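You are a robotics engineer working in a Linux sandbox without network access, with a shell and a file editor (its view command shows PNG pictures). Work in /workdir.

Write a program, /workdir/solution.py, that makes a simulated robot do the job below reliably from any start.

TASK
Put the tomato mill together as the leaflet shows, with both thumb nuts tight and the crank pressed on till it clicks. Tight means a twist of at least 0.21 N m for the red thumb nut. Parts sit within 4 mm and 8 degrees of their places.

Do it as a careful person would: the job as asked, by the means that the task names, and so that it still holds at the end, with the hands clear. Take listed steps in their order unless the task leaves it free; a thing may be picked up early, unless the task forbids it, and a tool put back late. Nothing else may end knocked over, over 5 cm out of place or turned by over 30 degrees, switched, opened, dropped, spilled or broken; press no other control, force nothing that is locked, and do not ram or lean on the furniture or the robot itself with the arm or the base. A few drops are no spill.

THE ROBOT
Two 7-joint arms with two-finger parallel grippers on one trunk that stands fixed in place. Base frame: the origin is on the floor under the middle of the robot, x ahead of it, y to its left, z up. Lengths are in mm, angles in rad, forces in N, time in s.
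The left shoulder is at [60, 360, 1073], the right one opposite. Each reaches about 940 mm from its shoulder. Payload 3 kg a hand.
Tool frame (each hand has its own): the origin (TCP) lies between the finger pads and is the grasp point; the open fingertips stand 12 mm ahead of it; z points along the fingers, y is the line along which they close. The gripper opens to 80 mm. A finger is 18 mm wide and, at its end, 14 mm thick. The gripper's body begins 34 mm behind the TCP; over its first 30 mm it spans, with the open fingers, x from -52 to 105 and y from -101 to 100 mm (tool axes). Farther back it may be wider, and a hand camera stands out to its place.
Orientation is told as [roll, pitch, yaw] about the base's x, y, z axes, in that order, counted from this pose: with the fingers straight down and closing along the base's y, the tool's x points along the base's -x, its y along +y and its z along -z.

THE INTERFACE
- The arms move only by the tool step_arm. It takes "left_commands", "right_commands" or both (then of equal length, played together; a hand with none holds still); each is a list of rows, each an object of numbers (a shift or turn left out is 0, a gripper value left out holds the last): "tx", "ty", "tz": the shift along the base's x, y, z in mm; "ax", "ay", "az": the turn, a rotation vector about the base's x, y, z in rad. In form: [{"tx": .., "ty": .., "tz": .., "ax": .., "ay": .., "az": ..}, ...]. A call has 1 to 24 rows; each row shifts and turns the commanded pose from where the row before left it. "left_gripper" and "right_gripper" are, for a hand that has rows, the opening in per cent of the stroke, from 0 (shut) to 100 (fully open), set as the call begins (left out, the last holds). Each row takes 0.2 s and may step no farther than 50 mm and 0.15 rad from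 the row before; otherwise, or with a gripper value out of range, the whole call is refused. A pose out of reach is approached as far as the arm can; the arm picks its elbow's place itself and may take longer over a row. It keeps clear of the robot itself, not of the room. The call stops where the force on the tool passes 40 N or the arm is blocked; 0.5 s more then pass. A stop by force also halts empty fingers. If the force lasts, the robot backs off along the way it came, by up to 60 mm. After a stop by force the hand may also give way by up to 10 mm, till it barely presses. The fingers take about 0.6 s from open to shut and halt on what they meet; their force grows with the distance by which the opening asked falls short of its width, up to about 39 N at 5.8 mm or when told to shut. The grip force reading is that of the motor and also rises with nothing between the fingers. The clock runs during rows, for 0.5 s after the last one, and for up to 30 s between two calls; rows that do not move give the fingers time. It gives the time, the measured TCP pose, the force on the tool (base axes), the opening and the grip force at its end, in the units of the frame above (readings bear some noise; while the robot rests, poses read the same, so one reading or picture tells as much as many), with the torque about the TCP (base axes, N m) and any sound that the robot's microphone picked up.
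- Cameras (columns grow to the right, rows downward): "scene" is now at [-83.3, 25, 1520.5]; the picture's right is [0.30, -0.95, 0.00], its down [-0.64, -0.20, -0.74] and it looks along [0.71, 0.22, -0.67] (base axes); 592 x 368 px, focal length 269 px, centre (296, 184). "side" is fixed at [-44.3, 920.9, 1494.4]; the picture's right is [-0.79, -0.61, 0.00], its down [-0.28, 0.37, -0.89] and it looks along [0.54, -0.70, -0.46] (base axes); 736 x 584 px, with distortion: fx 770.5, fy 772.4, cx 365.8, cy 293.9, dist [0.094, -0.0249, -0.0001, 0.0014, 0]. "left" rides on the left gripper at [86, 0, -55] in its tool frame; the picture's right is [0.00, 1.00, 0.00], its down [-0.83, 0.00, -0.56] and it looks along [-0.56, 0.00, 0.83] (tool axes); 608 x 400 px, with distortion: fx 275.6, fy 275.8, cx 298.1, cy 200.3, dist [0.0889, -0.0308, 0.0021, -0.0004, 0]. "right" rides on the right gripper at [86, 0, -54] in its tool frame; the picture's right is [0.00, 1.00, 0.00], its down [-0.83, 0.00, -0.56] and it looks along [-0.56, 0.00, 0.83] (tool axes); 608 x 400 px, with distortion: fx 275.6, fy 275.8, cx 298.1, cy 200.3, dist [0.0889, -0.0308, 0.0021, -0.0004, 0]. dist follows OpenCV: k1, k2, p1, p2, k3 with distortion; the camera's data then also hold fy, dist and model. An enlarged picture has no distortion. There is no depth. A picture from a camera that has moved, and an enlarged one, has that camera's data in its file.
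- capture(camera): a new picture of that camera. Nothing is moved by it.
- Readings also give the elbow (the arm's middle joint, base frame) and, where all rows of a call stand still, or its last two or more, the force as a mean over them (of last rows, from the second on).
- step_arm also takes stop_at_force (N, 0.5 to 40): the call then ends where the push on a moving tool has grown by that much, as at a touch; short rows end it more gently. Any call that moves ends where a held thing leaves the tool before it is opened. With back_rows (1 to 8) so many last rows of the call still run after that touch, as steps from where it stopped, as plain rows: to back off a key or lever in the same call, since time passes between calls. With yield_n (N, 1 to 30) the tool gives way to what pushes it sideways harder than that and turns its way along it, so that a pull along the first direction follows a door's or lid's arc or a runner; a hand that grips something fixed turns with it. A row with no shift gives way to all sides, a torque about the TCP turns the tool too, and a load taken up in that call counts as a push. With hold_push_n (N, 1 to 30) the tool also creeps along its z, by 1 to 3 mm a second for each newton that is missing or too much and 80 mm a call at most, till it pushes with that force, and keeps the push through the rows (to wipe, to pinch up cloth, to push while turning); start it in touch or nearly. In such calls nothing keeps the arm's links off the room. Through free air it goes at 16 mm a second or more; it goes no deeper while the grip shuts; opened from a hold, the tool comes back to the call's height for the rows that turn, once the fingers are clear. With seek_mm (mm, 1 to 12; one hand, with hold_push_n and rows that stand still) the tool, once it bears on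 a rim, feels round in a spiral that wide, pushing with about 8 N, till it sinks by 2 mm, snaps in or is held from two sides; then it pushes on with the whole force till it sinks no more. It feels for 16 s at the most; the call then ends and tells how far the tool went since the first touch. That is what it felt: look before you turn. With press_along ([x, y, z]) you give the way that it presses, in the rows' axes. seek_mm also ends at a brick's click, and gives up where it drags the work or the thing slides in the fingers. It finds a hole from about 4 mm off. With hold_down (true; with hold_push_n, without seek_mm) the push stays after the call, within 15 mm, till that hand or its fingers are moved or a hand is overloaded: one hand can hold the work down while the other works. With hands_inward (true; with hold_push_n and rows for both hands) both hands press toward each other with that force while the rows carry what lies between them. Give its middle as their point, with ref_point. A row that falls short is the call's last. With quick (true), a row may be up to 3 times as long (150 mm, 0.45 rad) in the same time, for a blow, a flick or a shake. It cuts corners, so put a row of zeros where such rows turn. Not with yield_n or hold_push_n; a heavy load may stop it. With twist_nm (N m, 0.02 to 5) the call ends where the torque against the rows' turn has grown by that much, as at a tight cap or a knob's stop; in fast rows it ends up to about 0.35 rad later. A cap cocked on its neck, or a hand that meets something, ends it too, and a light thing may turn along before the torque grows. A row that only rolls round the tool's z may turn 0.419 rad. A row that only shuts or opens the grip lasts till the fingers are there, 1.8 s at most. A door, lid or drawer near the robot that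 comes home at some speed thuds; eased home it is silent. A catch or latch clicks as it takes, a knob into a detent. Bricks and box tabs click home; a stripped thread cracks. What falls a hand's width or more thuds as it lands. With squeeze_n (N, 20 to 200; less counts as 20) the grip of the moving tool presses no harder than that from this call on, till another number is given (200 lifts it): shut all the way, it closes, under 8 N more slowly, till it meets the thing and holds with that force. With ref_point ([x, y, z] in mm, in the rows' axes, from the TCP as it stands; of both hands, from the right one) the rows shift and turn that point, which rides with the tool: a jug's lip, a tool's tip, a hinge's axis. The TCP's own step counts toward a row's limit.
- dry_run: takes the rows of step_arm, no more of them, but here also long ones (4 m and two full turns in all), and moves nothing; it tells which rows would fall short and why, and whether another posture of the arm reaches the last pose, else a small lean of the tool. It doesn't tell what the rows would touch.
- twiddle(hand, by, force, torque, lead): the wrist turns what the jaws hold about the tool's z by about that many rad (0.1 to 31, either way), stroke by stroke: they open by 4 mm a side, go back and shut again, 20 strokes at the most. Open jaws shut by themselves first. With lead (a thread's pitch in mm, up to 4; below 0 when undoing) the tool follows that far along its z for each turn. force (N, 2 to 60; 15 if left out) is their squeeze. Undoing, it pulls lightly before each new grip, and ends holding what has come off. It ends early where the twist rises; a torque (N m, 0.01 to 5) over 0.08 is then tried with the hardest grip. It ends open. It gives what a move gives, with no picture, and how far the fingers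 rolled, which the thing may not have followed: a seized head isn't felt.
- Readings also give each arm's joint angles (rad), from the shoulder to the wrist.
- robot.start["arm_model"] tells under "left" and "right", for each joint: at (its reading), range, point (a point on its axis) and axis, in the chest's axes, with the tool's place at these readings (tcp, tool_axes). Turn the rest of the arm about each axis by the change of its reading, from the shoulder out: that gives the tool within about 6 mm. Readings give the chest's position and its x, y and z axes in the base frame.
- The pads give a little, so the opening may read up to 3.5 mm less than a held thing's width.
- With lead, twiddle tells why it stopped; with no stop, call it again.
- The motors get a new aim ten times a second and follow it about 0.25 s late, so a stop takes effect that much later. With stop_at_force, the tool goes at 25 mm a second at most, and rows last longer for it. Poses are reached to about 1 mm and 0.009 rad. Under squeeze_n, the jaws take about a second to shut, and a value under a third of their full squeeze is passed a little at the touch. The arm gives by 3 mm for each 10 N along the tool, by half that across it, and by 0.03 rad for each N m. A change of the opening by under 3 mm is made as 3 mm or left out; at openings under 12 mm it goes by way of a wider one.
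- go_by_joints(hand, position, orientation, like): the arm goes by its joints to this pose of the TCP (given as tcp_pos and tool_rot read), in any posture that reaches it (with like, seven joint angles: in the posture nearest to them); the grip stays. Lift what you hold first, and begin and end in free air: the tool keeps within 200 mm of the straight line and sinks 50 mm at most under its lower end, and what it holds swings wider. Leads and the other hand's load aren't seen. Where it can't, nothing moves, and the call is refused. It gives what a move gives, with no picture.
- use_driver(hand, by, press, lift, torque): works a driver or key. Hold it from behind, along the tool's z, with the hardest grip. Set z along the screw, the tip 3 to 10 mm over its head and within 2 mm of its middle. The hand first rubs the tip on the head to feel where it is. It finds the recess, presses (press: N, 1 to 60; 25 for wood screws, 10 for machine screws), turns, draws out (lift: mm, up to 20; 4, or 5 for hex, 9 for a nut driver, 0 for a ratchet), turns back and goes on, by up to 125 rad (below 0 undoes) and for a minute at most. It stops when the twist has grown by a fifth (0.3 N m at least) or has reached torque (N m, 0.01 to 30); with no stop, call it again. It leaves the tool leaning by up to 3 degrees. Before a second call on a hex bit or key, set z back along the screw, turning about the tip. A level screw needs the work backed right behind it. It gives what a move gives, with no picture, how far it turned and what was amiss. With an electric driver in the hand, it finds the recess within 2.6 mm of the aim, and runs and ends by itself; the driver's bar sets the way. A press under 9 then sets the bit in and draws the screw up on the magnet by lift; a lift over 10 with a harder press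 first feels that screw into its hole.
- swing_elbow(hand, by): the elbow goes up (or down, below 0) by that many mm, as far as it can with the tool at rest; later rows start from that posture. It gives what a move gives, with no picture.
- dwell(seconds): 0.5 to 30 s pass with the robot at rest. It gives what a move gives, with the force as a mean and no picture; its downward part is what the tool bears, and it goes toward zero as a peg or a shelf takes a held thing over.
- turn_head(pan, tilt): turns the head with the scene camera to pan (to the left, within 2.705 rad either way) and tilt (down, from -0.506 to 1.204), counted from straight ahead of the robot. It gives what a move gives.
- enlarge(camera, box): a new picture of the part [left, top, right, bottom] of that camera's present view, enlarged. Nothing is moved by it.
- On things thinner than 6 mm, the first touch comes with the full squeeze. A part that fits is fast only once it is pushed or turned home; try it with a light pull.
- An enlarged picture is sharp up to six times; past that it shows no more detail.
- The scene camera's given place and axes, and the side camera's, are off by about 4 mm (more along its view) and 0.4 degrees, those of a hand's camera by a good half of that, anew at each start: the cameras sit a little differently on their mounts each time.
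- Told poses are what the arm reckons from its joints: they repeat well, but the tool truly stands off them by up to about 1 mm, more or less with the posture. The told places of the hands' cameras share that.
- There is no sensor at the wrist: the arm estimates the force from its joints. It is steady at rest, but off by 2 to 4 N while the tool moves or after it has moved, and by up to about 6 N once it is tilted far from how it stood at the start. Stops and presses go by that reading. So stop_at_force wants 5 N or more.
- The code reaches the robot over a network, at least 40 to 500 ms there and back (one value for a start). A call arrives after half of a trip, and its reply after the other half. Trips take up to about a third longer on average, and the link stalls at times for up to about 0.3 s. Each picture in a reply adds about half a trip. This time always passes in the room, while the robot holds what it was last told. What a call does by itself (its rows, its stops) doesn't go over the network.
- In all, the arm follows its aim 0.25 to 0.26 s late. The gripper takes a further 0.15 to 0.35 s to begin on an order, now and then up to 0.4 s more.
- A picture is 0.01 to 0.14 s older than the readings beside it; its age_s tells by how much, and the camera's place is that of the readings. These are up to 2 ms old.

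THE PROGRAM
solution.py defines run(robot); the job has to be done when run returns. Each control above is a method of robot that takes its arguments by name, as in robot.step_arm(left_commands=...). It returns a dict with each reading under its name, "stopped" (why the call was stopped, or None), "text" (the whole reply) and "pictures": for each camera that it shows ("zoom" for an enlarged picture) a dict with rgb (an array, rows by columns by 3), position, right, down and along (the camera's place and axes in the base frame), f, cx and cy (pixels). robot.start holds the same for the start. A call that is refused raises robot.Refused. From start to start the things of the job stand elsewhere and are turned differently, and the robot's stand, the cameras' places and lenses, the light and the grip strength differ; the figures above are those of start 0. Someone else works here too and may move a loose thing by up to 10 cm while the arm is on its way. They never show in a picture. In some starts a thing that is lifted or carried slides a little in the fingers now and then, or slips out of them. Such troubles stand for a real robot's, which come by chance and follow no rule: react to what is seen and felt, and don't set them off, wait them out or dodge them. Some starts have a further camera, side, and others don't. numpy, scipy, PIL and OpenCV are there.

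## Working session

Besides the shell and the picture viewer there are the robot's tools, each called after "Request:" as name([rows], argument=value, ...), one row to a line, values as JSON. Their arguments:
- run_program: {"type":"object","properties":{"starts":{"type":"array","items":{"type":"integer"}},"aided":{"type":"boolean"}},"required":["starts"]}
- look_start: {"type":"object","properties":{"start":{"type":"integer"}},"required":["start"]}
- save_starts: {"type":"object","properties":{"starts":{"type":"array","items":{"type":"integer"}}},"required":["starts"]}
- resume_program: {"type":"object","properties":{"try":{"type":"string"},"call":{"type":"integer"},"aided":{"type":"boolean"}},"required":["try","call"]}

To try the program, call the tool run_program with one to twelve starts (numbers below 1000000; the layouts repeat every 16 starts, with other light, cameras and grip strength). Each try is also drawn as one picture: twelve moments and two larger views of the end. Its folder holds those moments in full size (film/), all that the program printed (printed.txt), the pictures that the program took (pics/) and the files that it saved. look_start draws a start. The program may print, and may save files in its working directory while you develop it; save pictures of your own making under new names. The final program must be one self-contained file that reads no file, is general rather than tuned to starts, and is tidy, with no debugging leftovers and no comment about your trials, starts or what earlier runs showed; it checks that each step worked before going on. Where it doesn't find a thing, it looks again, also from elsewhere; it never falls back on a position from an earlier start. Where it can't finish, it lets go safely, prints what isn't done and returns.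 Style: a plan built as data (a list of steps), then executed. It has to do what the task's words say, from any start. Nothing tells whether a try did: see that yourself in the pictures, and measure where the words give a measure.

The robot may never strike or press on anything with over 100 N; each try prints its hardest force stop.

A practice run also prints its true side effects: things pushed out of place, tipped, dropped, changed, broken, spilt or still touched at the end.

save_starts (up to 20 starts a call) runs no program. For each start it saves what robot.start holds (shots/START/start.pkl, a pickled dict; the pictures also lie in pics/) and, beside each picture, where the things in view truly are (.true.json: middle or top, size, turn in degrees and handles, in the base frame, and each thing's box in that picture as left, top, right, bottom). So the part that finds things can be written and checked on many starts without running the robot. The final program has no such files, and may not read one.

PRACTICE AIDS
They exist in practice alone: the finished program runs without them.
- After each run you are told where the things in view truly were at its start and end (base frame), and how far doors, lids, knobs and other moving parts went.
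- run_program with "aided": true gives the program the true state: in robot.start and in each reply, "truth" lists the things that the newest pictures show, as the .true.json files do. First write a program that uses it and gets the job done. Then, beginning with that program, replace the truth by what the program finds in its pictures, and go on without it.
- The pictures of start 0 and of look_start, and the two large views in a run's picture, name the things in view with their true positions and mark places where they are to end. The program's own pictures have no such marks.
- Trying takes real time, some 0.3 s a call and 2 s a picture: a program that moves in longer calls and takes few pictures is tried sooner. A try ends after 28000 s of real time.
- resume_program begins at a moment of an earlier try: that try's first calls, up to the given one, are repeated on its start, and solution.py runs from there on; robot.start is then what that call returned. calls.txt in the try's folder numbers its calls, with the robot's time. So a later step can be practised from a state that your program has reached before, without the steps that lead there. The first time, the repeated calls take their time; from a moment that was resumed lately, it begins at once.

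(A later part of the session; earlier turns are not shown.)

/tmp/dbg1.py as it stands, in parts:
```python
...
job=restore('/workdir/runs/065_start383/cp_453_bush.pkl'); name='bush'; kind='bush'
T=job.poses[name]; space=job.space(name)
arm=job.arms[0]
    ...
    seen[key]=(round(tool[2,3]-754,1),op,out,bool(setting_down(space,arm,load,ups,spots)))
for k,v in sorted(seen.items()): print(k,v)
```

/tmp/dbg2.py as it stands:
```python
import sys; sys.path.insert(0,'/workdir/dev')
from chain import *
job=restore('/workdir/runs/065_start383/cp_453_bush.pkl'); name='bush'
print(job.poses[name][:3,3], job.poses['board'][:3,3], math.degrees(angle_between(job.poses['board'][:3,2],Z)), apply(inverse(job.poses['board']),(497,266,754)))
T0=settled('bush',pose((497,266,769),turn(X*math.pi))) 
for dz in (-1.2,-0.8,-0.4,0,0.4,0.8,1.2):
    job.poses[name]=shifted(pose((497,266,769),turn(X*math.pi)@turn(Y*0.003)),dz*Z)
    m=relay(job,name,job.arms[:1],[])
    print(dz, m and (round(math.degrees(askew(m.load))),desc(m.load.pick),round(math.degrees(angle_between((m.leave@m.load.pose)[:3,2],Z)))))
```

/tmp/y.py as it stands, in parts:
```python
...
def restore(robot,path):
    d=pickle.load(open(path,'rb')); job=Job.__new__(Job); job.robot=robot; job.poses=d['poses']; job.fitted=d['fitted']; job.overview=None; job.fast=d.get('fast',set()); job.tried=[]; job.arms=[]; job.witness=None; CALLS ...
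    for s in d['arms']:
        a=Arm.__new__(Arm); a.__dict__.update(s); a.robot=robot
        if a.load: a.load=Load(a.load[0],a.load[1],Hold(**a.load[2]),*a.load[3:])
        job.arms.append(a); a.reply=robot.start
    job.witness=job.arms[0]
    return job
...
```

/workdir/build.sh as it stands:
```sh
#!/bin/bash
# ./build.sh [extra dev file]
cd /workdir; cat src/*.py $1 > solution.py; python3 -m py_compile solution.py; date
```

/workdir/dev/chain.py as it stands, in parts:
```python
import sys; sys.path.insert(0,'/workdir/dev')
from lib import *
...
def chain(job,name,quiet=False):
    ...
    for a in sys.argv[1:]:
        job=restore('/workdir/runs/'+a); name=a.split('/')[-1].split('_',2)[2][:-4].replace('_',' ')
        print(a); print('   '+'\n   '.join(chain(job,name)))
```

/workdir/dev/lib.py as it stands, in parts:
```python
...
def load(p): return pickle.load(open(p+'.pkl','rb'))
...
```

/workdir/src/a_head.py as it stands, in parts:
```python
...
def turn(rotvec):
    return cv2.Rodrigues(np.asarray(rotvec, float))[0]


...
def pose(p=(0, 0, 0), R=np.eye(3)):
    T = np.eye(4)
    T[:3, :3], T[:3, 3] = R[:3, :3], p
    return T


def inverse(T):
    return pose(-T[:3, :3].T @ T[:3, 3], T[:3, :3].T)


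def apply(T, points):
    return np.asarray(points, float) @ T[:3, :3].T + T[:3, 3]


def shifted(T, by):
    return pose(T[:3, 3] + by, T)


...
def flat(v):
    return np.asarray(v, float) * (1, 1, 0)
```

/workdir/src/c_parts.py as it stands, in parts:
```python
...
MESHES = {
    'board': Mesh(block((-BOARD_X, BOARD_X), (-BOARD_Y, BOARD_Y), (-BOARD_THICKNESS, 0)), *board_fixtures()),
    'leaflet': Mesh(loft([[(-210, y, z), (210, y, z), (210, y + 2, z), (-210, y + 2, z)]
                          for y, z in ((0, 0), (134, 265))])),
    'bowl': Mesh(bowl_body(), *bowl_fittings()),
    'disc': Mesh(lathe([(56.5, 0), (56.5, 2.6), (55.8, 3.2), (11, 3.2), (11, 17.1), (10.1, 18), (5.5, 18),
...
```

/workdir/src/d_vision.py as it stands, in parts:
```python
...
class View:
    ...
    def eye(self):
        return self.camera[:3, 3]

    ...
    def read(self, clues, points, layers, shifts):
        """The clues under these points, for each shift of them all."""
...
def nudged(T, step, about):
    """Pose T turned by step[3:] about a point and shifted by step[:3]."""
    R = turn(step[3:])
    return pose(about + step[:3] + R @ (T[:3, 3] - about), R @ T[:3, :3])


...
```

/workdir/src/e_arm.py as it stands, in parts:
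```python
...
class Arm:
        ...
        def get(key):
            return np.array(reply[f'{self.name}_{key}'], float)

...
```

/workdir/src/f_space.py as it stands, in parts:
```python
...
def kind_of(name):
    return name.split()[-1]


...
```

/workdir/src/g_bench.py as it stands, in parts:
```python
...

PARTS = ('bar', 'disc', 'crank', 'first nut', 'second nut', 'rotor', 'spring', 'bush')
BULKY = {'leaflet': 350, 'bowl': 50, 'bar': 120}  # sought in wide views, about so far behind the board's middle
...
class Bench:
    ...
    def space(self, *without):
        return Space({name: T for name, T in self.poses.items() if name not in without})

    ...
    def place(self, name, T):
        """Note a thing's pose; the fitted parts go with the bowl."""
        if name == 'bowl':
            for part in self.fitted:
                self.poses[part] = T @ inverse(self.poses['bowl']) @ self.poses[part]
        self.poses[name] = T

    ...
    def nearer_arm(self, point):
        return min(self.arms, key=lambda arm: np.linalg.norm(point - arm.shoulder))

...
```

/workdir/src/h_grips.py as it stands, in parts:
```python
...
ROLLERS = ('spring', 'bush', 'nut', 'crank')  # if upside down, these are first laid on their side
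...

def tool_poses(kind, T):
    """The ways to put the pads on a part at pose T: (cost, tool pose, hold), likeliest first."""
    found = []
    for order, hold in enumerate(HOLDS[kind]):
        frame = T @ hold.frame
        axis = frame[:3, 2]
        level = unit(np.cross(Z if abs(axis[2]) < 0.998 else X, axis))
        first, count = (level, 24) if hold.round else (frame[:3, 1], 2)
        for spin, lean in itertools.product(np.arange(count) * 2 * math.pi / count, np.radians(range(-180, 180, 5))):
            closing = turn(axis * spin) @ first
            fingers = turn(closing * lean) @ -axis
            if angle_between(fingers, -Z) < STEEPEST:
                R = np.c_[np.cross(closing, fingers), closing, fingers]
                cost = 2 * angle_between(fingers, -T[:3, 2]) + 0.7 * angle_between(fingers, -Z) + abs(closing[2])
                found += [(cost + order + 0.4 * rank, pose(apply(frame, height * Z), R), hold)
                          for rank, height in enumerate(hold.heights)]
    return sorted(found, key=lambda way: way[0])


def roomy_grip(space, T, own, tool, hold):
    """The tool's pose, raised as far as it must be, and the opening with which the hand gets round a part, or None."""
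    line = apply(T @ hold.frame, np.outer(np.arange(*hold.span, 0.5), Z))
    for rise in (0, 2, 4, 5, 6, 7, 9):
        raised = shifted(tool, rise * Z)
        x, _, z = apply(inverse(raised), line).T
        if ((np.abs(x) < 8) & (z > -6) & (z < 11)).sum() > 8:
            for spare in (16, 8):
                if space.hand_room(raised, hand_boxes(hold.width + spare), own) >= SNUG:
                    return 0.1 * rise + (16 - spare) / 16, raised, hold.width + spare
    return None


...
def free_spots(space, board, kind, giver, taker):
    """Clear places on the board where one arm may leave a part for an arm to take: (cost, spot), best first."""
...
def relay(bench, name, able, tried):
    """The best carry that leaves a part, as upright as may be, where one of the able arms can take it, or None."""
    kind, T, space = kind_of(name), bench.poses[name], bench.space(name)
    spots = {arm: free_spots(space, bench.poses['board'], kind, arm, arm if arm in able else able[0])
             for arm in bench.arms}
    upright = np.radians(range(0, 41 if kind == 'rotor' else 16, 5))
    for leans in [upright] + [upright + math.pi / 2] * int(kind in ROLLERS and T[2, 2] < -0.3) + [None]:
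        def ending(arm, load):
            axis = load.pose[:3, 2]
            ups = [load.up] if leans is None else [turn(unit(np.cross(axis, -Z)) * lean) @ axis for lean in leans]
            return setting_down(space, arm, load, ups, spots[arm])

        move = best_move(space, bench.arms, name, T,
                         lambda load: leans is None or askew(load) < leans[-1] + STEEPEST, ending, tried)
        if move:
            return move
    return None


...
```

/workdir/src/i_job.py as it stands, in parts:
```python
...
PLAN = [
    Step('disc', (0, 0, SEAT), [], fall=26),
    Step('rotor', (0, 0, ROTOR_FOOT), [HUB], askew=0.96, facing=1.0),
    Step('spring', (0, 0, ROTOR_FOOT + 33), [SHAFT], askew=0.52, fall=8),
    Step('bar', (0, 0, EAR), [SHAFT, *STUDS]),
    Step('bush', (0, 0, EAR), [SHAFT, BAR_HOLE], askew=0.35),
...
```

```bash
cd /workdir; sed -n '/^WAYS_OF_LYING/,/^$/p' src/*.py; cat > dev/sens.py <<'E'
"""does every way of lying lead to a FIT whatever the error in the measured height?"""
import sys; sys.path.insert(0,'/workdir/dev')
from chain import *
import chain as C
WAYS={'spring':{'up':np.eye(3),'side':turn(Y*math.pi/2)},'bush':{'up':np.eye(3),'side':turn(Y*math.pi/2),'side8':turn(Y*math.radians(82)),'side110':turn(Y*math.radians(110)),'down':turn(Y*math.pi)},
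 'first nut':{'up':np.eye(3),'side':turn(Y*math.pi/2),'down':turn(Y*math.pi)},'bar':{'flat':np.eye(3)},'disc':{'up':np.eye(3)},
 'crank':{'up':np.eye(3),'s+':turn(X*1.43),'s-':turn(X*-1.43),'o+':turn(Y*.2)@turn(X*1.75),'o-':turn(Y*.2)@turn(X*-1.75)},'rotor':{'t20':turn(Y*.35),'t40':turn(Y*.7),'t70':turn(Y*1.22),'t125':turn(Y*2.18)}}
_s=C.settled; DZ=[0]
C.settled=lambda kind,T: shifted(_s(kind,T),DZ[0]*Z)
run=sys.argv[1]; names=sys.argv[2].split(','); dzs=eval(sys.argv[3])
for name in names:
    name=name.replace('_',' '); kind=kind_of(name); m=MESHES[kind]
    cp=sorted((int(f.split('/')[-1].split('_')[1]),f) for f in glob.glob('/workdir/runs/'+run+'/cp_*_'+name.replace(' ','_')+'.pkl'))[0][1]
    for way,R in WAYS[name].items():
        res=[]; t=time.process_time()
        for dz in dzs:
            job=restore(cp); DZ[0]=dz+job.poses['board'][2,3]-754
            arm=job.nearer_arm(job.poses[name][:3,3]); p=free_spots(job.space(name),job.poses['board'],kind,arm,arm)[0][1]
            T=pose(p-turn(Z*0.7)@R@m.middle,turn(Z*(0.7 if kind!='bar' else 1.5))@R); T=shifted(T,Z*(754+DZ[0]-apply(T,m.verts)[:,2].min())); job.poses[name]=T
            out=chain(job,name); res.append(f"{dz}:{len(out) if 'FIT' in out[-1] else 'BAD'}")
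        print(name,way,*res,'%.0fs'%(time.process_time()-t))
E
(timeout 560 python3 -u dev/sens.py 065_start385 bush,spring,disc,bar "(-1.5,-0.9,-0.3,0.3,0.9)" > /tmp/s1.txt 2>&1 &) ; timeout 560 python3 -u dev/sens.py 065_start385 first_nut,crank,rotor "(-1.5,-0.9,-0.3,0.3,0.9)" > /tmp/s2.txt 2>&1; sleep 5; cat /tmp/s1.txt /tmp/s2.txt
```

```text
WAYS_OF_LYING = {
    'board': spins(np.eye(3), 240)[160:201],
    'leaflet': spins(np.eye(3), 90)[56:80],
    'bowl': leanings((0, 5), 5),
    'disc': leanings((0, 8), 12),
    'rotor': leanings((0, 8, 16, 24, 32, 40, 48, 62, 76, 120, 132), 8),
    'spring': leanings((0, 70, 90), 12),
    'bar': [R for dip in np.arange(-4, 5) * 0.15 for R in spins(turn(Y * dip), 120)[:60]],
    'bush': leanings((0, 35, 62, 90, 145, 180), 24),
    'nut': leanings((0, 30, 60, 90, 150, 180), 24),
    'crank': [R for roll, dip in ((0, 0), (-1.43, 0), (1.43, 0), (-1.75, 0.2), (1.75, 0.2), (math.pi, -0.37), (0, 1.5))
              for R in spins(turn(Y * dip) @ turn(X * roll), 48)],
}

bush up -1.5:1 -0.9:1 -0.3:1 0.3:1 0.9:1 2s
bush side -1.5:2 -0.9:2 -0.3:2 0.3:2 0.9:2 7s
bush side8 -1.5:2 -0.9:2 -0.3:2 0.3:2 0.9:2 9s
bush side110 -1.5:3 -0.9:3 -0.3:3 0.3:3 0.9:3 31s
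bush down -1.5:3 -0.9:3 -0.3:3 0.3:3 0.9:3 18s
spring up -1.5:1 -0.9:1 -0.3:1 0.3:1 0.9:1 4s
spring side -1.5:2 -0.9:2 -0.3:2 0.3:2 0.9:2 10s
disc up -1.5:1 -0.9:1 -0.3:1 0.3:1 0.9:1 7s
Traceback (most recent call last):
  File "/workdir/dev/sens.py", line 18, in <module>
    arm=job.nearer_arm(job.poses[name][:3,3]); p=free_spots(job.space(name),job.poses['board'],kind,arm,arm)[0][1]
                                                 ~~~~~~~~~~~~~~~~~~~~~~~~~~~~~~~~~~~~~~~~~~~~~~~~~~~~~~~~~~~^^^
IndexError: list index out of range
first nut up -1.5:1 -0.9:1 -0.3:1 0.3:1 0.9:1 3s
first nut side -1.5:3 -0.9:3 -0.3:3 0.3:3 0.9:2 31s
first nut down -1.5:3 -0.9:3 -0.3:3 0.3:3 0.9:3 24s
crank up -1.5:1 -0.9:1 -0.3:1 0.3:1 0.9:1 2s
crank s+ -1.5:2 -0.9:2 -0.3:2 0.3:2 0.9:2 15s
crank s- -1.5:2 -0.9:2 -0.3:2 0.3:2 0.9:2 17s
crank o+ -1.5:2 -0.9:2 -0.3:2 0.3:2 0.9:2 9s
crank o- -1.5:2 -0.9:2 -0.3:2 0.3:2 0.9:2 10s
rotor t20 -1.5:1 -0.9:1 -0.3:1 0.3:1 0.9:1 2s
rotor t40 -1.5:1 -0.9:1 -0.3:1 0.3:1 0.9:1 2s
rotor t70 -1.5:1 -0.9:1 -0.3:1 0.3:1 0.9:1 6s
rotor t125 -1.5:2 -0.9:2 -0.3:2 0.3:2 0.9:2 16s
```

```bash
cd /workdir && echo "--- 382 bush"; grep -A45 "STEP bush" runs/065_start382/log.txt | cut -c1-175 | grep -v "mark " | head -62; echo "--- 384 nut"; grep -A34 "STEP first nut" runs/065_start384/log.txt | cut -c1-175 | grep -v "mark " | head -50
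```

```text
--- 382 bush
[484] STEP bush
[492]   id 0.75 bush [507.2 333.  754.6] tilt 0.0 yaw -161.0
[492] MOVE bush left c0.4 ask 0 [507. 333. 773.] lean 0 yaw -165 -> FIT [666. -74. 907.] lean 0 yaw -93 0.6s
[499]   id 0.70 bowl [666.6 -74.5 755. ] tilt 0.1 yaw -88.7
[514]    TOP rotor [666.21 -72.67 921.47] d [ 0.5  -0.12 -0.63]
[514]    TOP bar [666.93 -73.69 894.54] d [ 0.31  0.59 -0.68]
[520]    confirm 0.87 n1 d [0.16 0.17 0.5 ] r [-0.2   0.01  0.01]
[533]    sight_load 0.78 n1 d [-0.08  0.05  0.3 ] r [0.1  0.03 0.02]
[533]    sight_load 0.78 n1 d [-0.1   0.05  0.32] r [0.07 0.02 0.  ]
[535]    confirm 0.67 n1 d [ 0.04 -0.06 -0.25] r [-0.01  0.03  0.01]
[547]    * step_arm ['stop_at_force'] left [666.8, -73.9, 914.4] F [-0.5, 1.1, 2.4] M [-0.16, 0.05, -0.04] gap 22.6 {'stopped': 'the force on the tool changed by as much as wa
[549]    * step_arm ['stop_at_force'] left [668.3, -73.4, 914.4] F [-0.3, -0.4, 0.1] M [0.02, 0.0, -0.01] gap 22.6 {'stopped': 'the force on the tool changed by as much as was
[551]    * step_arm ['stop_at_force'] left [667.3, -72.3, 914.2] F [0.1, 0.2, 1.3] M [-0.07, 0.07, 0.03] gap 22.6 {'stopped': 'the force on the tool changed by as much as was 
[553]    * step_arm ['stop_at_force'] left [666.2, -73.1, 914.5] F [-0.1, 1.0, 1.3] M [-0.09, 0.05, -0.17] gap 22.6 {'stopped': 'the force on the tool changed by as much as wa
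[555]    * step_arm ['stop_at_force'] left [666.1, -73.9, 914.5] F [-0.4, 2.7, 1.3] M [-0.18, 0.01, 0.0] gap 22.6 {'stopped': 'the force on the tool changed by as much as was 
[557]    * step_arm ['stop_at_force'] left [668.1, -75.0, 914.3] F [0.1, 0.5, 1.6] M [-0.02, -0.08, 0.01] gap 22.6 {'stopped': 'the force on the tool changed by as much as was
[559]    * step_arm ['stop_at_force'] left [668.7, -73.9, 914.2] F [0.2, 1.1, 1.8] M [-0.25, 0.03, -0.16] gap 22.6 {'stopped': 'the force on the tool changed by as much as was
[561]    * step_arm ['stop_at_force'] left [668.5, -72.2, 914.3] F [0.1, -0.1, 1.1] M [-0.09, -0.05, 0.0] gap 22.6 {'stopped': 'the force on the tool changed by as much as was
[563]    * step_arm ['stop_at_force'] left [667.4, -71.5, 914.2] F [-0.5, -0.3, 2.2] M [-0.15, -0.01, 0.04] gap 22.6 {'stopped': 'the force on the tool changed by as much as w
[565]    * step_arm ['stop_at_force'] left [666.0, -72.0, 914.2] F [0.7, 0.7, 0.7] M [-0.15, 0.05, -0.03] gap 22.6 {'stopped': 'the force on the tool changed by as much as was
[567]    * step_arm ['stop_at_force'] left [664.6, -73.2, 914.2] F [-0.6, 1.7, 1.4] M [-0.18, -0.13, 0.02] gap 22.6 {'stopped': 'the force on the tool changed by as much as wa
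[569]    * step_arm ['stop_at_force'] left [665.6, -75.6, 914.5] F [-0.1, 0.2, 2.7] M [0.02, 0.12, 0.0] gap 22.6 {'stopped': 'the force on the tool changed by as much as was a
[571]    * step_arm ['stop_at_force'] left [666.6, -75.2, 914.2] F [0.9, 0.8, 2.3] M [0.02, 0.17, 0.01] gap 22.6 {'stopped': 'the force on the tool changed by as much as was a
[573]    * step_arm ['stop_at_force'] left [668.7, -75.8, 914.3] F [-0.2, 0.7, 1.6] M [-0.12, -0.07, -0.02] gap 22.6 {'stopped': 'the force on the tool changed by as much as w
[573] SETBACK Setback('the bush does not go down')
[577]    release bush [-237.5 -132.2    0.6] tilt 0.1 yaw 122.3 F [-1.8, 0.2, 3.1] gap 22.6
[587]   id 0.68 bowl [666.8 -74.5 755.3] tilt 0.1 yaw -88.6
[587] STEP bush
[594]   id 0.77 bush [529.2 159.7 754.5] tilt 0.0 yaw 33.2
[594] MOVE bush left c0.3 ask 0 [529. 160. 773.] lean 0 yaw -165 -> FIT [666. -74. 908.] lean 0 yaw -92 0.5s
[601]   id 0.68 bowl [666.6 -74.3 755. ] tilt 0.2 yaw -88.7
[616]    TOP rotor [666.22 -73.28 921.41] d [ 0.23 -1.04 -0.6 ]
[616]    TOP bar [666.97 -73.59 894.54] d [ 0.12  0.4  -0.59]
[622]    confirm 0.87 n1 d [ 0.4  -0.05  0.51] r [-0.15  0.03  0.02]
[635]    sight_load 0.78 n1 d [-0.04  0.03  0.27] r [ 0.18 -0.08 -0.  ]
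[635]    sight_load 0.78 n1 d [-0.12  0.03  0.33] r [ 0.1  -0.11 -0.  ]
[637]    confirm 0.70 n1 d [-0.23 -0.16 -0.23] r [-0.    0.03  0.02]
[649]    release bush [ -0.5   0.2 135.1] tilt 0.5 yaw -164.9 F [-0.5, -0.4, 3.1] gap 23.2
[651] STEP bush
[658]   id 0.57 bush [666.6 -73.9 889.8] tilt 0.0 yaw 107.2
[658] FITTED bush [-0.  -0.   0.3] tilt 0.2 yaw -164.1
[658] STEP first nut
[666]   id 0.78 nut [ 483.2 -249.   754.3] tilt 0.0 yaw -3.7
[666] MOVE first nut right c0.3 ask 0 [ 483. -249.  770.] lean 0 yaw 150 -> FIT [664.  36. 910.] lean 0 yaw 80 0.5s
[673]   id 0.75 bowl [665.8 -74.  753.8] tilt 0.3 yaw -88.7
[683]    TOP bowl [663.94  36.01 905.57] d [-0.04 -0.34  0.87]
[689]    confirm 0.81 n1 d [ 0.17 -0.04  0.19] r [-0.29 -0.35 -0.06]
[702]    sight_load 0.82 n1 d [-0.32 -0.03 -0.02] r [-0.03  0.1  -0.02]
[702]    sight_load 0.82 n1 d [-0.65 -0.02  0.2 ] r [ 0.04 -0.05 -0.01]
[704]    confirm 0.73 n1 d [ 0.07 -3.3  -0.13] r [-0.    0.02 -0.02]
[710]    release first nut [-110.1   -0.4  146.9] tilt 0.2 yaw 15.5 F [-0.9, 0.3, 4.2] gap 28.5
[711]    * twiddle [] right [662.3, 36.7, 913.3] F [-1.6, 0.4, 1.6] M [-0.16, -0.17, -0.02] gap 44.6 {'stopped': None, 'fingers rolled': 18.5, 'strokes': 7}
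[713]    * twiddle [] right [663.1, 37.9, 911.7] F [-0.7, 0.4, 0.4] M [-0.07, 0.12, -0.05] gap 44.6 {'stopped': None, 'fingers rolled': 16.581, 'strokes': 6}
[715]    * twiddle [] right [664.7, 38.4, 910.5] F [0.0, -0.9, 0.9] M [-0.09, 0.03, 0.12] gap 45.3 {'stopped': 'the twist at the wrist rose to the torque asked for', 'fingers 
[734]    proof 0.331 [0.14, 0.16, 0.04, 0.14, 0.2, 0.1] [0.04, 0.11, 0.53, 0.2, 0.33, 0.21, 0.41, 0.67, 0.41, 0.35]
[743]   id 0.77 bowl [666. -72. 754.] tilt 0.2 yaw -89.5
[743] STEP first nut
[749]   id 0.77 nut [665.5  38.1 894.2] tilt 0.0 yaw -73.7
[749] FITTED first nut [0.2 0.1 0.9] tilt 0.2 yaw 15.8
[749] STEP second nut
[756]   id 0.81 nut [ 662.5 -406.2  754.2] tilt 0.0 yaw 1.1
[756] MOVE second nut right c0.0 ask 0 [ 662. -406.  770.] lean 0 yaw -60 -> FIT [ 667. -182.  909.] lean 0 yaw 74 0.3s
--- 384 nut
[624] STEP first nut
[632]   id 0.86 nut [ 666.8 -287.1  754.7] tilt 0.0 yaw -158.8
[632] MOVE first nut right c4.2 ask 0 [ 667. -287.  770.] lean 0 yaw 150 -> relay t0 [590. 142. 770.] lean 0 yaw -0 1.4s
[636]    confirm 0.86 n1 d [ 0.48 -0.45  0.21] r [ 0.07 -0.24  0.28]
[648]    * step_arm ['stop_at_force'] right [590.4, 142.2, 775.3] F [0.1, -0.5, 0.3] M [0.11, -0.08, 0.09] gap 28.3 {'stopped': 'the force on the tool changed by as much as wa
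[648]    release first nut [-144.9 -129.2    5.7] tilt 0.2 yaw 140.8 F [0.1, -0.5, 0.3] gap 28.3
[650] STEP first nut
[659]   id 0.82 nut [590.4 141.7 754.2] tilt 0.0 yaw 48.7
[659] MOVE first nut left c0.0 ask 0 [590. 142. 770.] lean 0 yaw -90 -> FIT [720. 109. 909.] lean 0 yaw -48 0.4s
[666]   id 0.74 bowl [721.4  -1.3 754.4] tilt 0.2 yaw -89.5
[676]    TOP bowl [719.85 108.52 905.95] d [-0.2  -0.38  0.51]
[682]    confirm 0.87 n1 d [0.09 0.11 0.25] r [ 0.11 -0.03 -0.04]
[694]    sight_load 0.83 n1 d [-0.24  0.03 -0.19] r [-0.34  0.06  0.06]
[694]    sight_load 0.84 n1 d [-0.37  0.04 -0.1 ] r [-0.26 -0.06  0.03]
[696]    confirm 0.68 n1 d [ 0.03 -1.04  0.04] r [ 0.04  0.   -0.04]
[701]    * step_arm ['stop_at_force'] left [719.7, 109.4, 918.9] F [-2.5, 0.8, -1.0] M [0.02, 0.02, 0.07] gap 28.3 {'stopped': 'the force on the tool changed by as much as was
[703]    * step_arm ['stop_at_force'] left [720.8, 109.4, 919.0] F [0.5, -0.2, -1.9] M [0.01, 0.15, -0.03] gap 28.3 {'stopped': 'the force on the tool changed by as much as wa
[725]    * step_arm ['stop_at_force'] left [720.5, 109.4, 919.0] F [0.7, 0.4, -2.9] M [-0.03, 0.01, -0.03] gap 28.3 {'stopped': 'the force on the tool changed by as much as wa
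[725] SETBACK Setback('the first nut does not go down')
[729]    * step_arm ['stop_at_force'] left [589.5, 231.5, 773.2] F [0.7, -1.4, -2.0] M [0.21, 0.0, 0.15] gap 28.3 {'stopped': 'the force on the tool changed by as much as was 
[729]    release first nut [-233.8 -129.8    2.9] tilt 0.1 yaw -131.9 F [0.7, -1.4, -2.0] gap 28.3
[739]   id 0.73 bowl [721.3  -0.3 754.5] tilt 0.1 yaw -89.4
[739] STEP first nut
[746]   id 0.81 nut [589.5 231.6 754.3] tilt 0.0 yaw 140.8
[746] MOVE first nut left c0.0 ask 0 [589. 232. 770.] lean 0 yaw -90 -> FIT [720. 110. 910.] lean 0 yaw -140 0.3s
[753]   id 0.73 bowl [721.1  -0.1 754.8] tilt 0.1 yaw -89.6
[762]    TOP bowl [720.06 109.82 905.29] d [-0.29  0.02 -0.69]
[768]    confirm 0.86 n1 d [ 0.05 -0.08  0.15] r [ 0.04 -0.01 -0.14]
[781]    sight_load 0.15 n1 d [-0.2   0.17  0.48] r [-0.03  0.35  0.02]
[781]    sight_load 0.86 n1 d [-0.36  0.03  8.1 ] r [ 0.38  1.34 -0.02]
[783]    confirm 0.71 n1 d [-0.21 -0.59  0.04] r [ 0.01 -0.02  0.03]
[789]    release first nut [-110.4   -0.3  145.4] tilt 0.1 yaw -179.4 F [1.6, -2.7, -3.1] gap 28.1
[790]    * twiddle [] left [719.5, 110.2, 922.4] F [0.8, -0.6, -3.6] M [0.01, -0.02, -0.05] gap 44.5 {'stopped': None, 'fingers rolled': 17.104, 'strokes': 6}
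[792]    * twiddle [] left [719.3, 110.7, 919.4] F [0.5, -0.7, -1.4] M [0.07, 0.02, -0.08] gap 44.8 {'stopped': None, 'fingers rolled': 15.359, 'strokes': 6}
[794]    * twiddle [] left [719.3, 110.8, 919.3] F [1.1, -0.4, -2.0] M [-0.08, 0.16, -0.08] gap 44.1 {'stopped': 'the twist at the wrist rose to the torque asked for', 'finger
[814]    proof 0.307 [-0.14, -0.09, -0.02, 0.07, -0.12, -0.03] [0.26, 0.06, 0.14, -0.1, 0.03, 0.14, 0.32, 0.16, 0.11, 0.36, 0.39]
[824]   id 0.75 bowl [721.1   1.  754.5] tilt 0.1 yaw -89.2
[824] STEP first nut
[830]   id 0.78 nut [719.5 110.8 893.7] tilt 0.0 yaw 91.2
[830] FITTED first nut [ 0.3  0.1 -0.3] tilt 0.1 yaw -179.6
[830] STEP second nut
[840]   id 0.84 nut [ 683.  -175.2  754.6] tilt 0.0 yaw 158.1
[840] MOVE second nut right c0.1 ask 0 [ 683. -175.  770.] lean 0 yaw 60 -> FIT [ 722. -109.  909.] lean 0 yaw 68 0.5s
[847]   id 0.82 bowl [721.    0.8 754.1] tilt 0.1 yaw -89.2
[857]    TOP bowl [ 722.73 -109.58  905.6 ] d [-0.04 -0.09  0.64]
[863]    confirm 0.85 n1 d [ 0.12 -0.28  0.46] r [-0.22  0.09 -0.24]
[875]    sight_load 0.80 n1 d [-0.11  0.05  0.1 ] r [-0.08  0.28  0.  ]
[875]    sight_load 0.80 n1 d [ 0.05  0.04 -0.02] r [-0.08  0.44  0.04]
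[877]    confirm 0.75 n1 d [-0.18  0.71  0.07] r [-0.01 -0.01 -0.  ]
[883]    * step_arm ['stop_at_force'] right [722.5, -110.7, 916.5] F [-0.4, 0.0, -0.2] M [0.16, -0.33, 0.26] gap 29.3 {'stopped': 'the force on the tool changed by as much as 
```

```bash
cd /workdir && sed -i "s/^T=job.poses\[name\]; space/job.poses[name]=pose((497,266,float(sys.argv[1])),turn(X*math.pi)@turn(Y*float(sys.argv[2]))); T=job.poses[name]; space/" /tmp/dbg1.py && sed -i "s/^for k,v in sorted(seen.items()): print(k,v)/[print(k,v) for k,v in sorted(seen.items()) if v]/; s/; print(\[(round(c,1).*//" /tmp/dbg1.py && for a in "769 0.003" "769 0" "768.3 0.003"; do echo $a; timeout 500 python3 -u /tmp/dbg1.py $a; done; sed -n '/^def bush/,/^$/p;/bush/p' src/c_parts.py
```

```text
769 0.003
(24.0, 145, 1, 'd') (np.float64(18.0), 40.0, ['13.9/4.5 55', '7.3/5.0 50', '1.4/5.5 45', '0.3/6.0 40'], True)
(24.0, 145, 1, 'u') (np.float64(18.0), 40.0, ['56.5/4.5 55', '46.1/5.0 50', '35.4/5.5 45', '24.4/6.0 40'], False)
(24.0, 150, 1, 'd') (np.float64(18.0), 40.0, ['18.8/4.5 60', '12.4/5.0 55', '6.0/5.5 50', '0.3/6.0 45'], True)
(24.0, 150, 1, 'u') (np.float64(18.0), 40.0, ['64.9/4.5 60', '55.0/5.0 55', '44.7/5.5 50', '34.1/6.0 45'], False)
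769 0
(24.0, 145, 1, 'd') (np.float64(18.0), 40.0, ['13.9/4.5 55', '7.3/5.0 50', '1.4/5.5 45', '0.3/6.0 40'], True)
(24.0, 145, 1, 'u') (np.float64(18.0), 40.0, ['56.5/4.5 55', '46.1/5.0 50', '35.4/5.5 45', '24.4/6.0 40'], False)
(24.0, 150, 1, 'd') (np.float64(18.0), 40.0, ['18.8/4.5 60', '12.4/5.0 55', '6.0/5.5 50', '0.3/6.0 45'], True)
(24.0, 150, 1, 'u') (np.float64(18.0), 40.0, ['64.9/4.5 60', '55.0/5.0 55', '44.7/5.5 50', '34.1/6.0 45'], False)
768.3 0.003
(24.0, 145, 1, 'd') (np.float64(17.3), 40.0, ['13.9/4.5 55', '7.3/5.0 50', '1.4/5.5 45', '0.3/6.0 40'], True)
(24.0, 145, 1, 'u') (np.float64(17.3), 40.0, ['56.5/4.5 55', '46.1/5.0 50', '35.4/5.5 45', '24.4/6.0 40'], False)
(24.0, 150, 1, 'd') (np.float64(17.3), 40.0, ['18.8/4.5 60', '12.4/5.0 55', '6.0/5.5 50', '0.3/6.0 45'], True)
(24.0, 150, 1, 'u') (np.float64(17.3), 40.0, ['64.9/4.5 60', '55.0/5.0 55', '44.7/5.5 50', '34.1/6.0 45'], False)
    'bush': Mesh(lathe([(6.3, 0), (7, 0.7), (7, 5), (11.3, 5), (12, 5.7), (12, 14.3), (11.3, 15), (5.2, 15),
    'bush': leanings((0, 35, 62, 90, 145, 180), 24),
```

```bash
cd /workdir && grep -A60 "STEP rotor" runs/065_start380/log.txt | cut -c1-175 | grep -v "mark " | head -48; for c in $(grep "did not get" runs/065_start380/log.txt | sed 's/^\[\([0-9]*\)\].*/\1/'); do awk -v c=$c '$1>=c-4 && $1<=c' runs/065_start380/all.txt | cut -c1-230; echo; done
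```

```text
[221] STEP rotor
[228]   id 0.86 rotor [414.  270.1 755.5] tilt 24.9 yaw -107.5
[228] MOVE rotor left c1.6 ask 25 [382. 279. 828.] lean 0 yaw -16 -> FIT [530.  30. 901.] lean 25u yaw 2 7.8s
[235]   id 0.77 bowl [529.6  30.1 753.9] tilt 0.0 yaw -90.0
[246]    TOP disc [530.14  30.55 833.87] d [ 0.32 -0.17  0.87]
[252]    confirm 0.91 n1 d [ 0.23 -0.08  0.08] r [-0.1  -0.03 -0.  ]
[258]    * step_arm [] left [381.0, 279.2, 1040.0] F [0.2, -0.2, -0.4] M [-0.02, 0.06, -0.15] gap 0.0 {'stopped': 'the held thing left the tool; the commanded pose is now the 
[259] SETBACK Setback('the rotor has slipped out')
[266]   id 0.76 bowl [529.6  30.5 753.8] tilt 0.1 yaw -90.0
[266] STEP rotor
[316]   id 0.87 rotor [389.4 283.5 755.4] tilt 25.0 yaw -113.2
[316] MOVE rotor left c1.4 ask 5 [358. 296. 828.] lean 20u yaw 159 -> FIT [530.  30. 901.] lean 5d yaw -178 6.7s
[323]   id 0.77 bowl [529.6  30.3 753.7] tilt 0.0 yaw -90.0
[335]    TOP disc [530.05  30.5  833.83] d [ 0.19 -0.35  1.01]
[339] SETBACK Setback('the left hand did not get there (None)')
[346]   id 0.78 bowl [529.9  30.3 753.6] tilt 0.1 yaw -89.9
[346] STEP rotor
[353]   id 0.88 rotor [389.6 283.8 754.8] tilt 24.9 yaw -113.1
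[353] MOVE rotor left c2.0 ask 5 [358. 296. 827.] lean 29u yaw 109 -> FIT [530.  30. 901.] lean 5u yaw 137 8.9s
[360]   id 0.77 bowl [529.4  30.5 754. ] tilt 0.1 yaw -90.1
[372]    TOP disc [530.04  30.62 834.11] d [ 0.36 -0.35  1.02]
[376] SETBACK Setback('the left hand did not get there (None)')
[384]   id 0.77 bowl [529.5  30.1 754.1] tilt 0.1 yaw -90.0
[384] STEP rotor
[391]   id 0.89 rotor [389.5 283.6 755. ] tilt 24.9 yaw -113.0
[391] MOVE rotor left c2.1 ask 30 [358. 296. 828.] lean 5d yaw 159 -> FIT [530.  30. 901.] lean 30d yaw -178 9.1s
[398]   id 0.78 bowl [529.5  30.1 753.6] tilt 0.0 yaw -90.0
[409]    TOP disc [530.14  30.46 834.07] d [ 0.44 -0.31  1.4 ]
[415]    confirm 0.72 n1 d [ 0.15 -0.14  0.22] r [-0.12  0.09 -0.07]
[426]    sight_load 0.74 n1 d [-0.12  0.02 -0.21] r [-0.04 -0.01 -0.01]
[426]    sight_load 0.75 n1 d [-0.18  0.02 -0.33] r [-0.07  0.08 -0.04]
[428]    confirm 0.78 n1 d [0.55 0.36 0.19] r [-0.02  0.01 -0.03]
[435]    release rotor [-0.6  1.  68.6] tilt 0.1 yaw -0.1 F [-0.4, 0.0, 2.8] gap 7.6
[437] STEP rotor
[444]   id 0.89 rotor [530.2  30.8 821.8] tilt 0.1 yaw -90.3
[444] FITTED rotor [-0.7  0.7  1.2] tilt 0.0 yaw -0.3
[444] STEP spring
[451]   id 0.79 spring [527.5 432.1 754. ] tilt 0.0 yaw 0.9
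[451] MOVE spring left c0.2 ask 0 [527. 432. 791.] lean 0 yaw -30 -> FIT [530.  30. 893.] lean 0 yaw -106 0.9s
[458]   id 0.75 bowl [529.3  30.2 753.7] tilt 0.1 yaw -90.0
[467]    TOP rotor [530.34  30.76 920.58] d [ 0.03 -0.19 -0.36]
[473]    confirm 0.80 n1 d [ 0.04 -0.05  0.11] r [0.2  0.25 0.08]
[486]    sight_load 0.82 n1 d [ 0.48  0.04 -0.37] r [-0.04 -0.09 -0.02]
[486]    sight_load 0.80 n1 d [ 0.6   0.07 -0.51] r [-0.03 -0.01  0.  ]
[488]    confirm 0.77 n1 d [-0.41 -0.47 -0.05] r [-0.02 -0.05 -0.01]
[495]    release spring [ -1.    0.8 101.4] tilt 0.3 yaw 15.2 F [0.1, 0.7, 0.7] gap 15.2
[497] STEP spring
[504]   id 0.75 spring [530.2  30.9 853.8] tilt 0.0 yaw -81.3
336 step_arm left 5 [0 0 0] {'left_gripper': 30.0} [530.2, 30.9, 887.9] [-0.002, -0.002, -3.105] F [-0.2, 0.1, 0.7] gap 24.4 elbow [218.0, 268.1, 1343.2] None 
337 step_arm left 5 [  0.    0.  199.2] {} [529.3, 30.8, 1086.9] [-0.002, -0.002, -3.105] F [-0.2, -0.3, -0.4] gap 24.4 elbow [146.0, 304.0, 1382.9] None 
338 go_by_joints left 0 [0 0 0] {} [343.4, 301.4, 1087.5] [0.002, 0.352, 2.776] F [-1.1, -0.4, 1.2] gap 24.4 elbow [-195.9, 375.1, 1274.8] None 
339 step_arm left 6 [   0.     0.  -216.8] {} [343.1, 300.8, 1023.7] [-0.002, 0.349, 2.766] F [-0.3, -0.6, 0.0] gap 24.4 elbow [-31.1, 673.0, 1095.0] None 

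373 step_arm left 5 [0 0 0] {'left_gripper': 30.0} [529.5, 31.4, 888.1] [0.002, -0.002, 2.395] F [-0.1, -0.7, 0.5] gap 24.1 elbow [209.0, 255.0, 1344.0] None 
374 step_arm left 5 [  0.    0.  198.9] {} [529.0, 31.6, 1087.1] [0.002, -0.002, 2.395] F [0.4, 1.0, -0.6] gap 24.1 elbow [143.8, 302.1, 1382.8] None 
375 go_by_joints left 0 [0 0 0] {} [388.6, 355.9, 1087.1] [-0.325, 0.38, 1.909] F [-0.8, 0.5, 0.9] gap 24.1 elbow [-158.0, 324.0, 1314.0] None 
376 step_arm left 8 [ -49.5  -49.5 -220.1] {} [390.6, 355.9, 965.2] [-0.326, 0.384, 1.908] F [-0.3, -0.2, 1.2] gap 24.1 elbow [-41.9, 86.0, 1219.2] None 
```

```bash
cd /workdir && cp -r src /tmp/src_v5 && python3 - <<'E'
p='src/h_grips.py'; s=open(p).read()
s=s.replace('''    line = apply(T @ hold.frame, np.outer(np.arange(*hold.span, 0.5), Z))
    for rise in (0, 2, 4, 5, 6, 7, 9):
        raised = shifted(tool, rise * Z)
        x, _, z = apply(inverse(raised), line).T
        if ((np.abs(x) < 8) & (z > -6) & (z < 11)).sum() > 8:
''','''    line = apply(T @ hold.frame, np.outer(np.arange(*hold.span, 0.5), Z))
    bite = 3.0 if upside_down(T) else 4.5  # so much of the hold must lie between the pads; less, just to tip it over
    for rise in (0, 2, 3, 4, 5, 6, 7, 9):
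        raised = shifted(tool, rise * Z)
        x, _, z = apply(inverse(raised), line).T
        if 0.5 * ((np.abs(x) < 8) & (z > -6) & (z < 11)).sum() >= bite:
''')
s=s.replace('''def tool_poses(kind, T):''','''def upside_down(T):
    return T[2, 2] < -0.3


def tool_poses(kind, T):''')
s=s.replace('''    """The best carry that leaves a part, as upright as may be, where one of the able arms can take it, or None."""
    kind, T, space = kind_of(name), bench.poses[name], bench.space(name)
    spots = {arm: free_spots(space, bench.poses['board'], kind, arm, arm if arm in able else able[0])
             for arm in bench.arms}
''','''    """The best carry that leaves a part, as upright as may be, where one of the able arms can take it, or None.

    A spot that has been used twice is not used again."""
    kind, T, space = kind_of(name), bench.poses[name], bench.space(name)
    used = [apply(old.leave @ old.load.pose, MESHES[kind].middle) for old in tried if old.load.name == name]
    spots = {arm: [(price, spot) for price, spot in free_spots(space, bench.poses['board'], kind, arm, taker)
                   if sum(np.linalg.norm(flat(spot - place)) < 40 for place in used) < 2]
             for arm in bench.arms for taker in [arm if arm in able else able[0]]}
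''')
s=s.replace("int(kind in ROLLERS and T[2, 2] < -0.3)","int(kind in ROLLERS and upside_down(T))")
open(p,'w').write(s)
p='dev/sens.py'; s=open(p).read()
s=s.replace("p=free_spots(job.space(name),job.poses['board'],kind,arm,arm)[0][1]","p=free_spots(job.space(name),job.poses['board'],kind,arm,arm)[int(sys.argv[4])][1] if kind!='bar' else job.poses[name][:3,3]+(-60,0,0)")
open(p,'w').write(s)
E
diff /tmp/src_v5/h_grips.py src/h_grips.py; sed -i 's/for dz in (-1.2,-0.8,-0.4,0,0.4,0.8,1.2)/for dz in (-2,-1.6,-1.2,-0.8,-0.4,0,0.4,0.8,1.2)/' /tmp/dbg2.py; timeout 300 python3 -u /tmp/dbg2.py
(timeout 400 python3 -u dev/sens.py 065_start383 bush,spring "(-1.5,-0.9,-0.3,0.3,0.9)" 1 > /tmp/s1.txt 2>&1 &) ; timeout 400 python3 -u dev/sens.py 065_start381 first_nut,crank,bush "(-1.5,-0.9,-0.3,0.3,0.9)" 1 > /tmp/s2.txt 2>&1; cat /tmp/s1.txt /tmp/s2.txt
```

```text
52a53,56
> def upside_down(T):
>     return T[2, 2] < -0.3
> 
> 
75c79,80
<     for rise in (0, 2, 4, 5, 6, 7, 9):
---
>     bite = 3.0 if upside_down(T) else 4.5  # so much of the hold must lie between the pads; less, just to tip it over
>     for rise in (0, 2, 3, 4, 5, 6, 7, 9):
78c83
<         if ((np.abs(x) < 8) & (z > -6) & (z < 11)).sum() > 8:
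---
>         if 0.5 * ((np.abs(x) < 8) & (z > -6) & (z < 11)).sum() >= bite:
180c185,187
<     """The best carry that leaves a part, as upright as may be, where one of the able arms can take it, or None."""
---
>     """The best carry that leaves a part, as upright as may be, where one of the able arms can take it, or None.
> 
>     A spot that has been used twice is not used again."""
182,183c189,192
<     spots = {arm: free_spots(space, bench.poses['board'], kind, arm, arm if arm in able else able[0])
<              for arm in bench.arms}
---
>     used = [apply(old.leave @ old.load.pose, MESHES[kind].middle) for old in tried if old.load.name == name]
>     spots = {arm: [(price, spot) for price, spot in free_spots(space, bench.poses['board'], kind, arm, taker)
>                    if sum(np.linalg.norm(flat(spot - place)) < 40 for place in used) < 2]
>              for arm in bench.arms for taker in [arm if arm in able else able[0]]}
185c194
<     for leans in [upright] + [upright + math.pi / 2] * int(kind in ROLLERS and T[2, 2] < -0.3) + [None]:
---
>     for leans in [upright] + [upright + math.pi / 2] * int(kind in ROLLERS and upside_down(T)) + [None]:
[497.23 266.2  769.77] [598.37  29.62 754.32] 0.02525172254367507 [-236.24 -101.7    -0.43]
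-2 (155, '[497. 266. 771.] lean 25d yaw -165', 105)
-1.6 (155, '[497. 266. 771.] lean 25d yaw -105', 105)
-1.2 (135, '[497. 266. 771.] lean 45u yaw -0', 105)
-0.8 (135, '[497. 266. 771.] lean 45u yaw -0', 105)
-0.4 (135, '[497. 266. 771.] lean 45u yaw -0', 105)
0 (135, '[497. 266. 771.] lean 45u yaw -0', 105)
0.4 (135, '[497. 266. 771.] lean 45u yaw -0', 105)
0.8 (135, '[497. 266. 771.] lean 45u yaw -0', 105)
1.2 (150, '[497. 266. 774.] lean 30d yaw -165', 105)
bush up -1.5:1 -0.9:1 -0.3:1 0.3:1 0.9:1 3s
bush side -1.5:2 -0.9:2 -0.3:2 0.3:2 0.9:2 6s
bush side8 -1.5:2 -0.9:2 -0.3:2 0.3:2 0.9:2 8s
bush side110 -1.5:3 -0.9:3 -0.3:3 0.3:3 0.9:3 30s
bush down -1.5:3 -0.9:3 -0.3:3 0.3:3 0.9:3 20s
spring up -1.5:1 -0.9:1 -0.3:1 0.3:1 0.9:1 5s
spring side -1.5:3 -0.9:2 -0.3:2 0.3:2 0.9:2 15s
first nut up -1.5:1 -0.9:1 -0.3:1 0.3:1 0.9:1 5s
first nut side -1.5:2 -0.9:2 -0.3:2 0.3:2 0.9:2 10s
first nut down -1.5:3 -0.9:3 -0.3:3 0.3:3 0.9:3 29s
crank up -1.5:1 -0.9:1 -0.3:1 0.3:1 0.9:1 2s
crank s+ -1.5:2 -0.9:2 -0.3:2 0.3:2 0.9:2 11s
crank s- -1.5:2 -0.9:2 -0.3:2 0.3:2 0.9:2 12s
crank o+ -1.5:3 -0.9:3 -0.3:3 0.3:3 0.9:3 33s
crank o- -1.5:2 -0.9:2 -0.3:2 0.3:2 0.9:2 8s
bush up -1.5:1 -0.9:1 -0.3:1 0.3:1 0.9:1 2s
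bush side -1.5:3 -0.9:3 -0.3:3 0.3:3 0.9:3 27s
bush side8 -1.5:3 -0.9:3 -0.3:3 0.3:3 0.9:3 27s
bush side110 -1.5:3 -0.9:3 -0.3:3 0.3:3 0.9:3 29s
bush down -1.5:3 -0.9:3 -0.3:3 0.3:3 0.9:3 22s
```

```bash
cd /workdir; cat > dev/noise.py <<'E'
"""first checkpoint of every step in each layout, with measurement noise: does the chain end in a FIT?"""
import sys; sys.path.insert(0,'/workdir/dev')
from chain import *
import chain as C
rng=np.random.default_rng(int(sys.argv[1])); _s=C.settled; DZ=[0]
C.settled=lambda kind,T: shifted(_s(kind,T),DZ[0]*Z)
by={}
for r in sorted(glob.glob('/workdir/runs/0[4-6]*_start*')):
    if glob.glob(r+'/cp_*_crank.pkl') and not any(t in r for t in ('057_','058_','059_','060_','061_','062_','053_','054_','056_','045_','047_')): by[int(r.split('start')[-1])%16]=r
for r in sorted(glob.glob('/workdir/runs/03*_start*')):
    if glob.glob(r+'/cp_*_crank.pkl'): by.setdefault(int(r.split('start')[-1])%16,r)
for lay in eval(sys.argv[2]):
    r=by.get(lay); res=[]; t=time.process_time()
    for st in PLAN:
        cps=sorted((int(f.split('/')[-1].split('_')[1]),f) for f in glob.glob(r+'/cp_*_'+st.name.replace(' ','_')+'.pkl')); got=''
        for k in range(int(sys.argv[3])):
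            job=restore(cps[0][1])
            if st.name not in job.poses: got+='?'; continue
            DZ[0]=rng.uniform(-1.2,0.8); job.poses['board']=shifted(job.poses['board'],rng.normal(size=3)*(1.5,1.5,0.4))
            job.place('bowl',nudged(job.poses['bowl'],rng.normal(size=6)*(1.5,1.5,.5,.003,.003,.02),job.poses['bowl'][:3,3]))
            T=job.poses[st.name]; job.poses[st.name]=nudged(T,np.r_[rng.normal(size=2)*0.7,DZ[0],rng.normal(size=3)*.004],T[:3,3])
            out=chain(job,st.name); ok='FIT' in out[-1]; got+=str(len(out)) if ok else 'X'
            if not ok: print('BAD',lay,st.name,round(DZ[0],1),out[:3],out[-1])
        res.append(st.name.replace(' nut','')+':'+got)
    print(lay,r.split('/')[-1],*res,'%.0fs'%(time.process_time()-t))
E
(nohup timeout 2400 nice python3 -u dev/noise.py 1 "range(16)" 4 > /tmp/noise1.txt 2>&1 &); ./build.sh dev/x_log.py; sleep 2
```

```text
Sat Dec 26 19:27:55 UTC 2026
```

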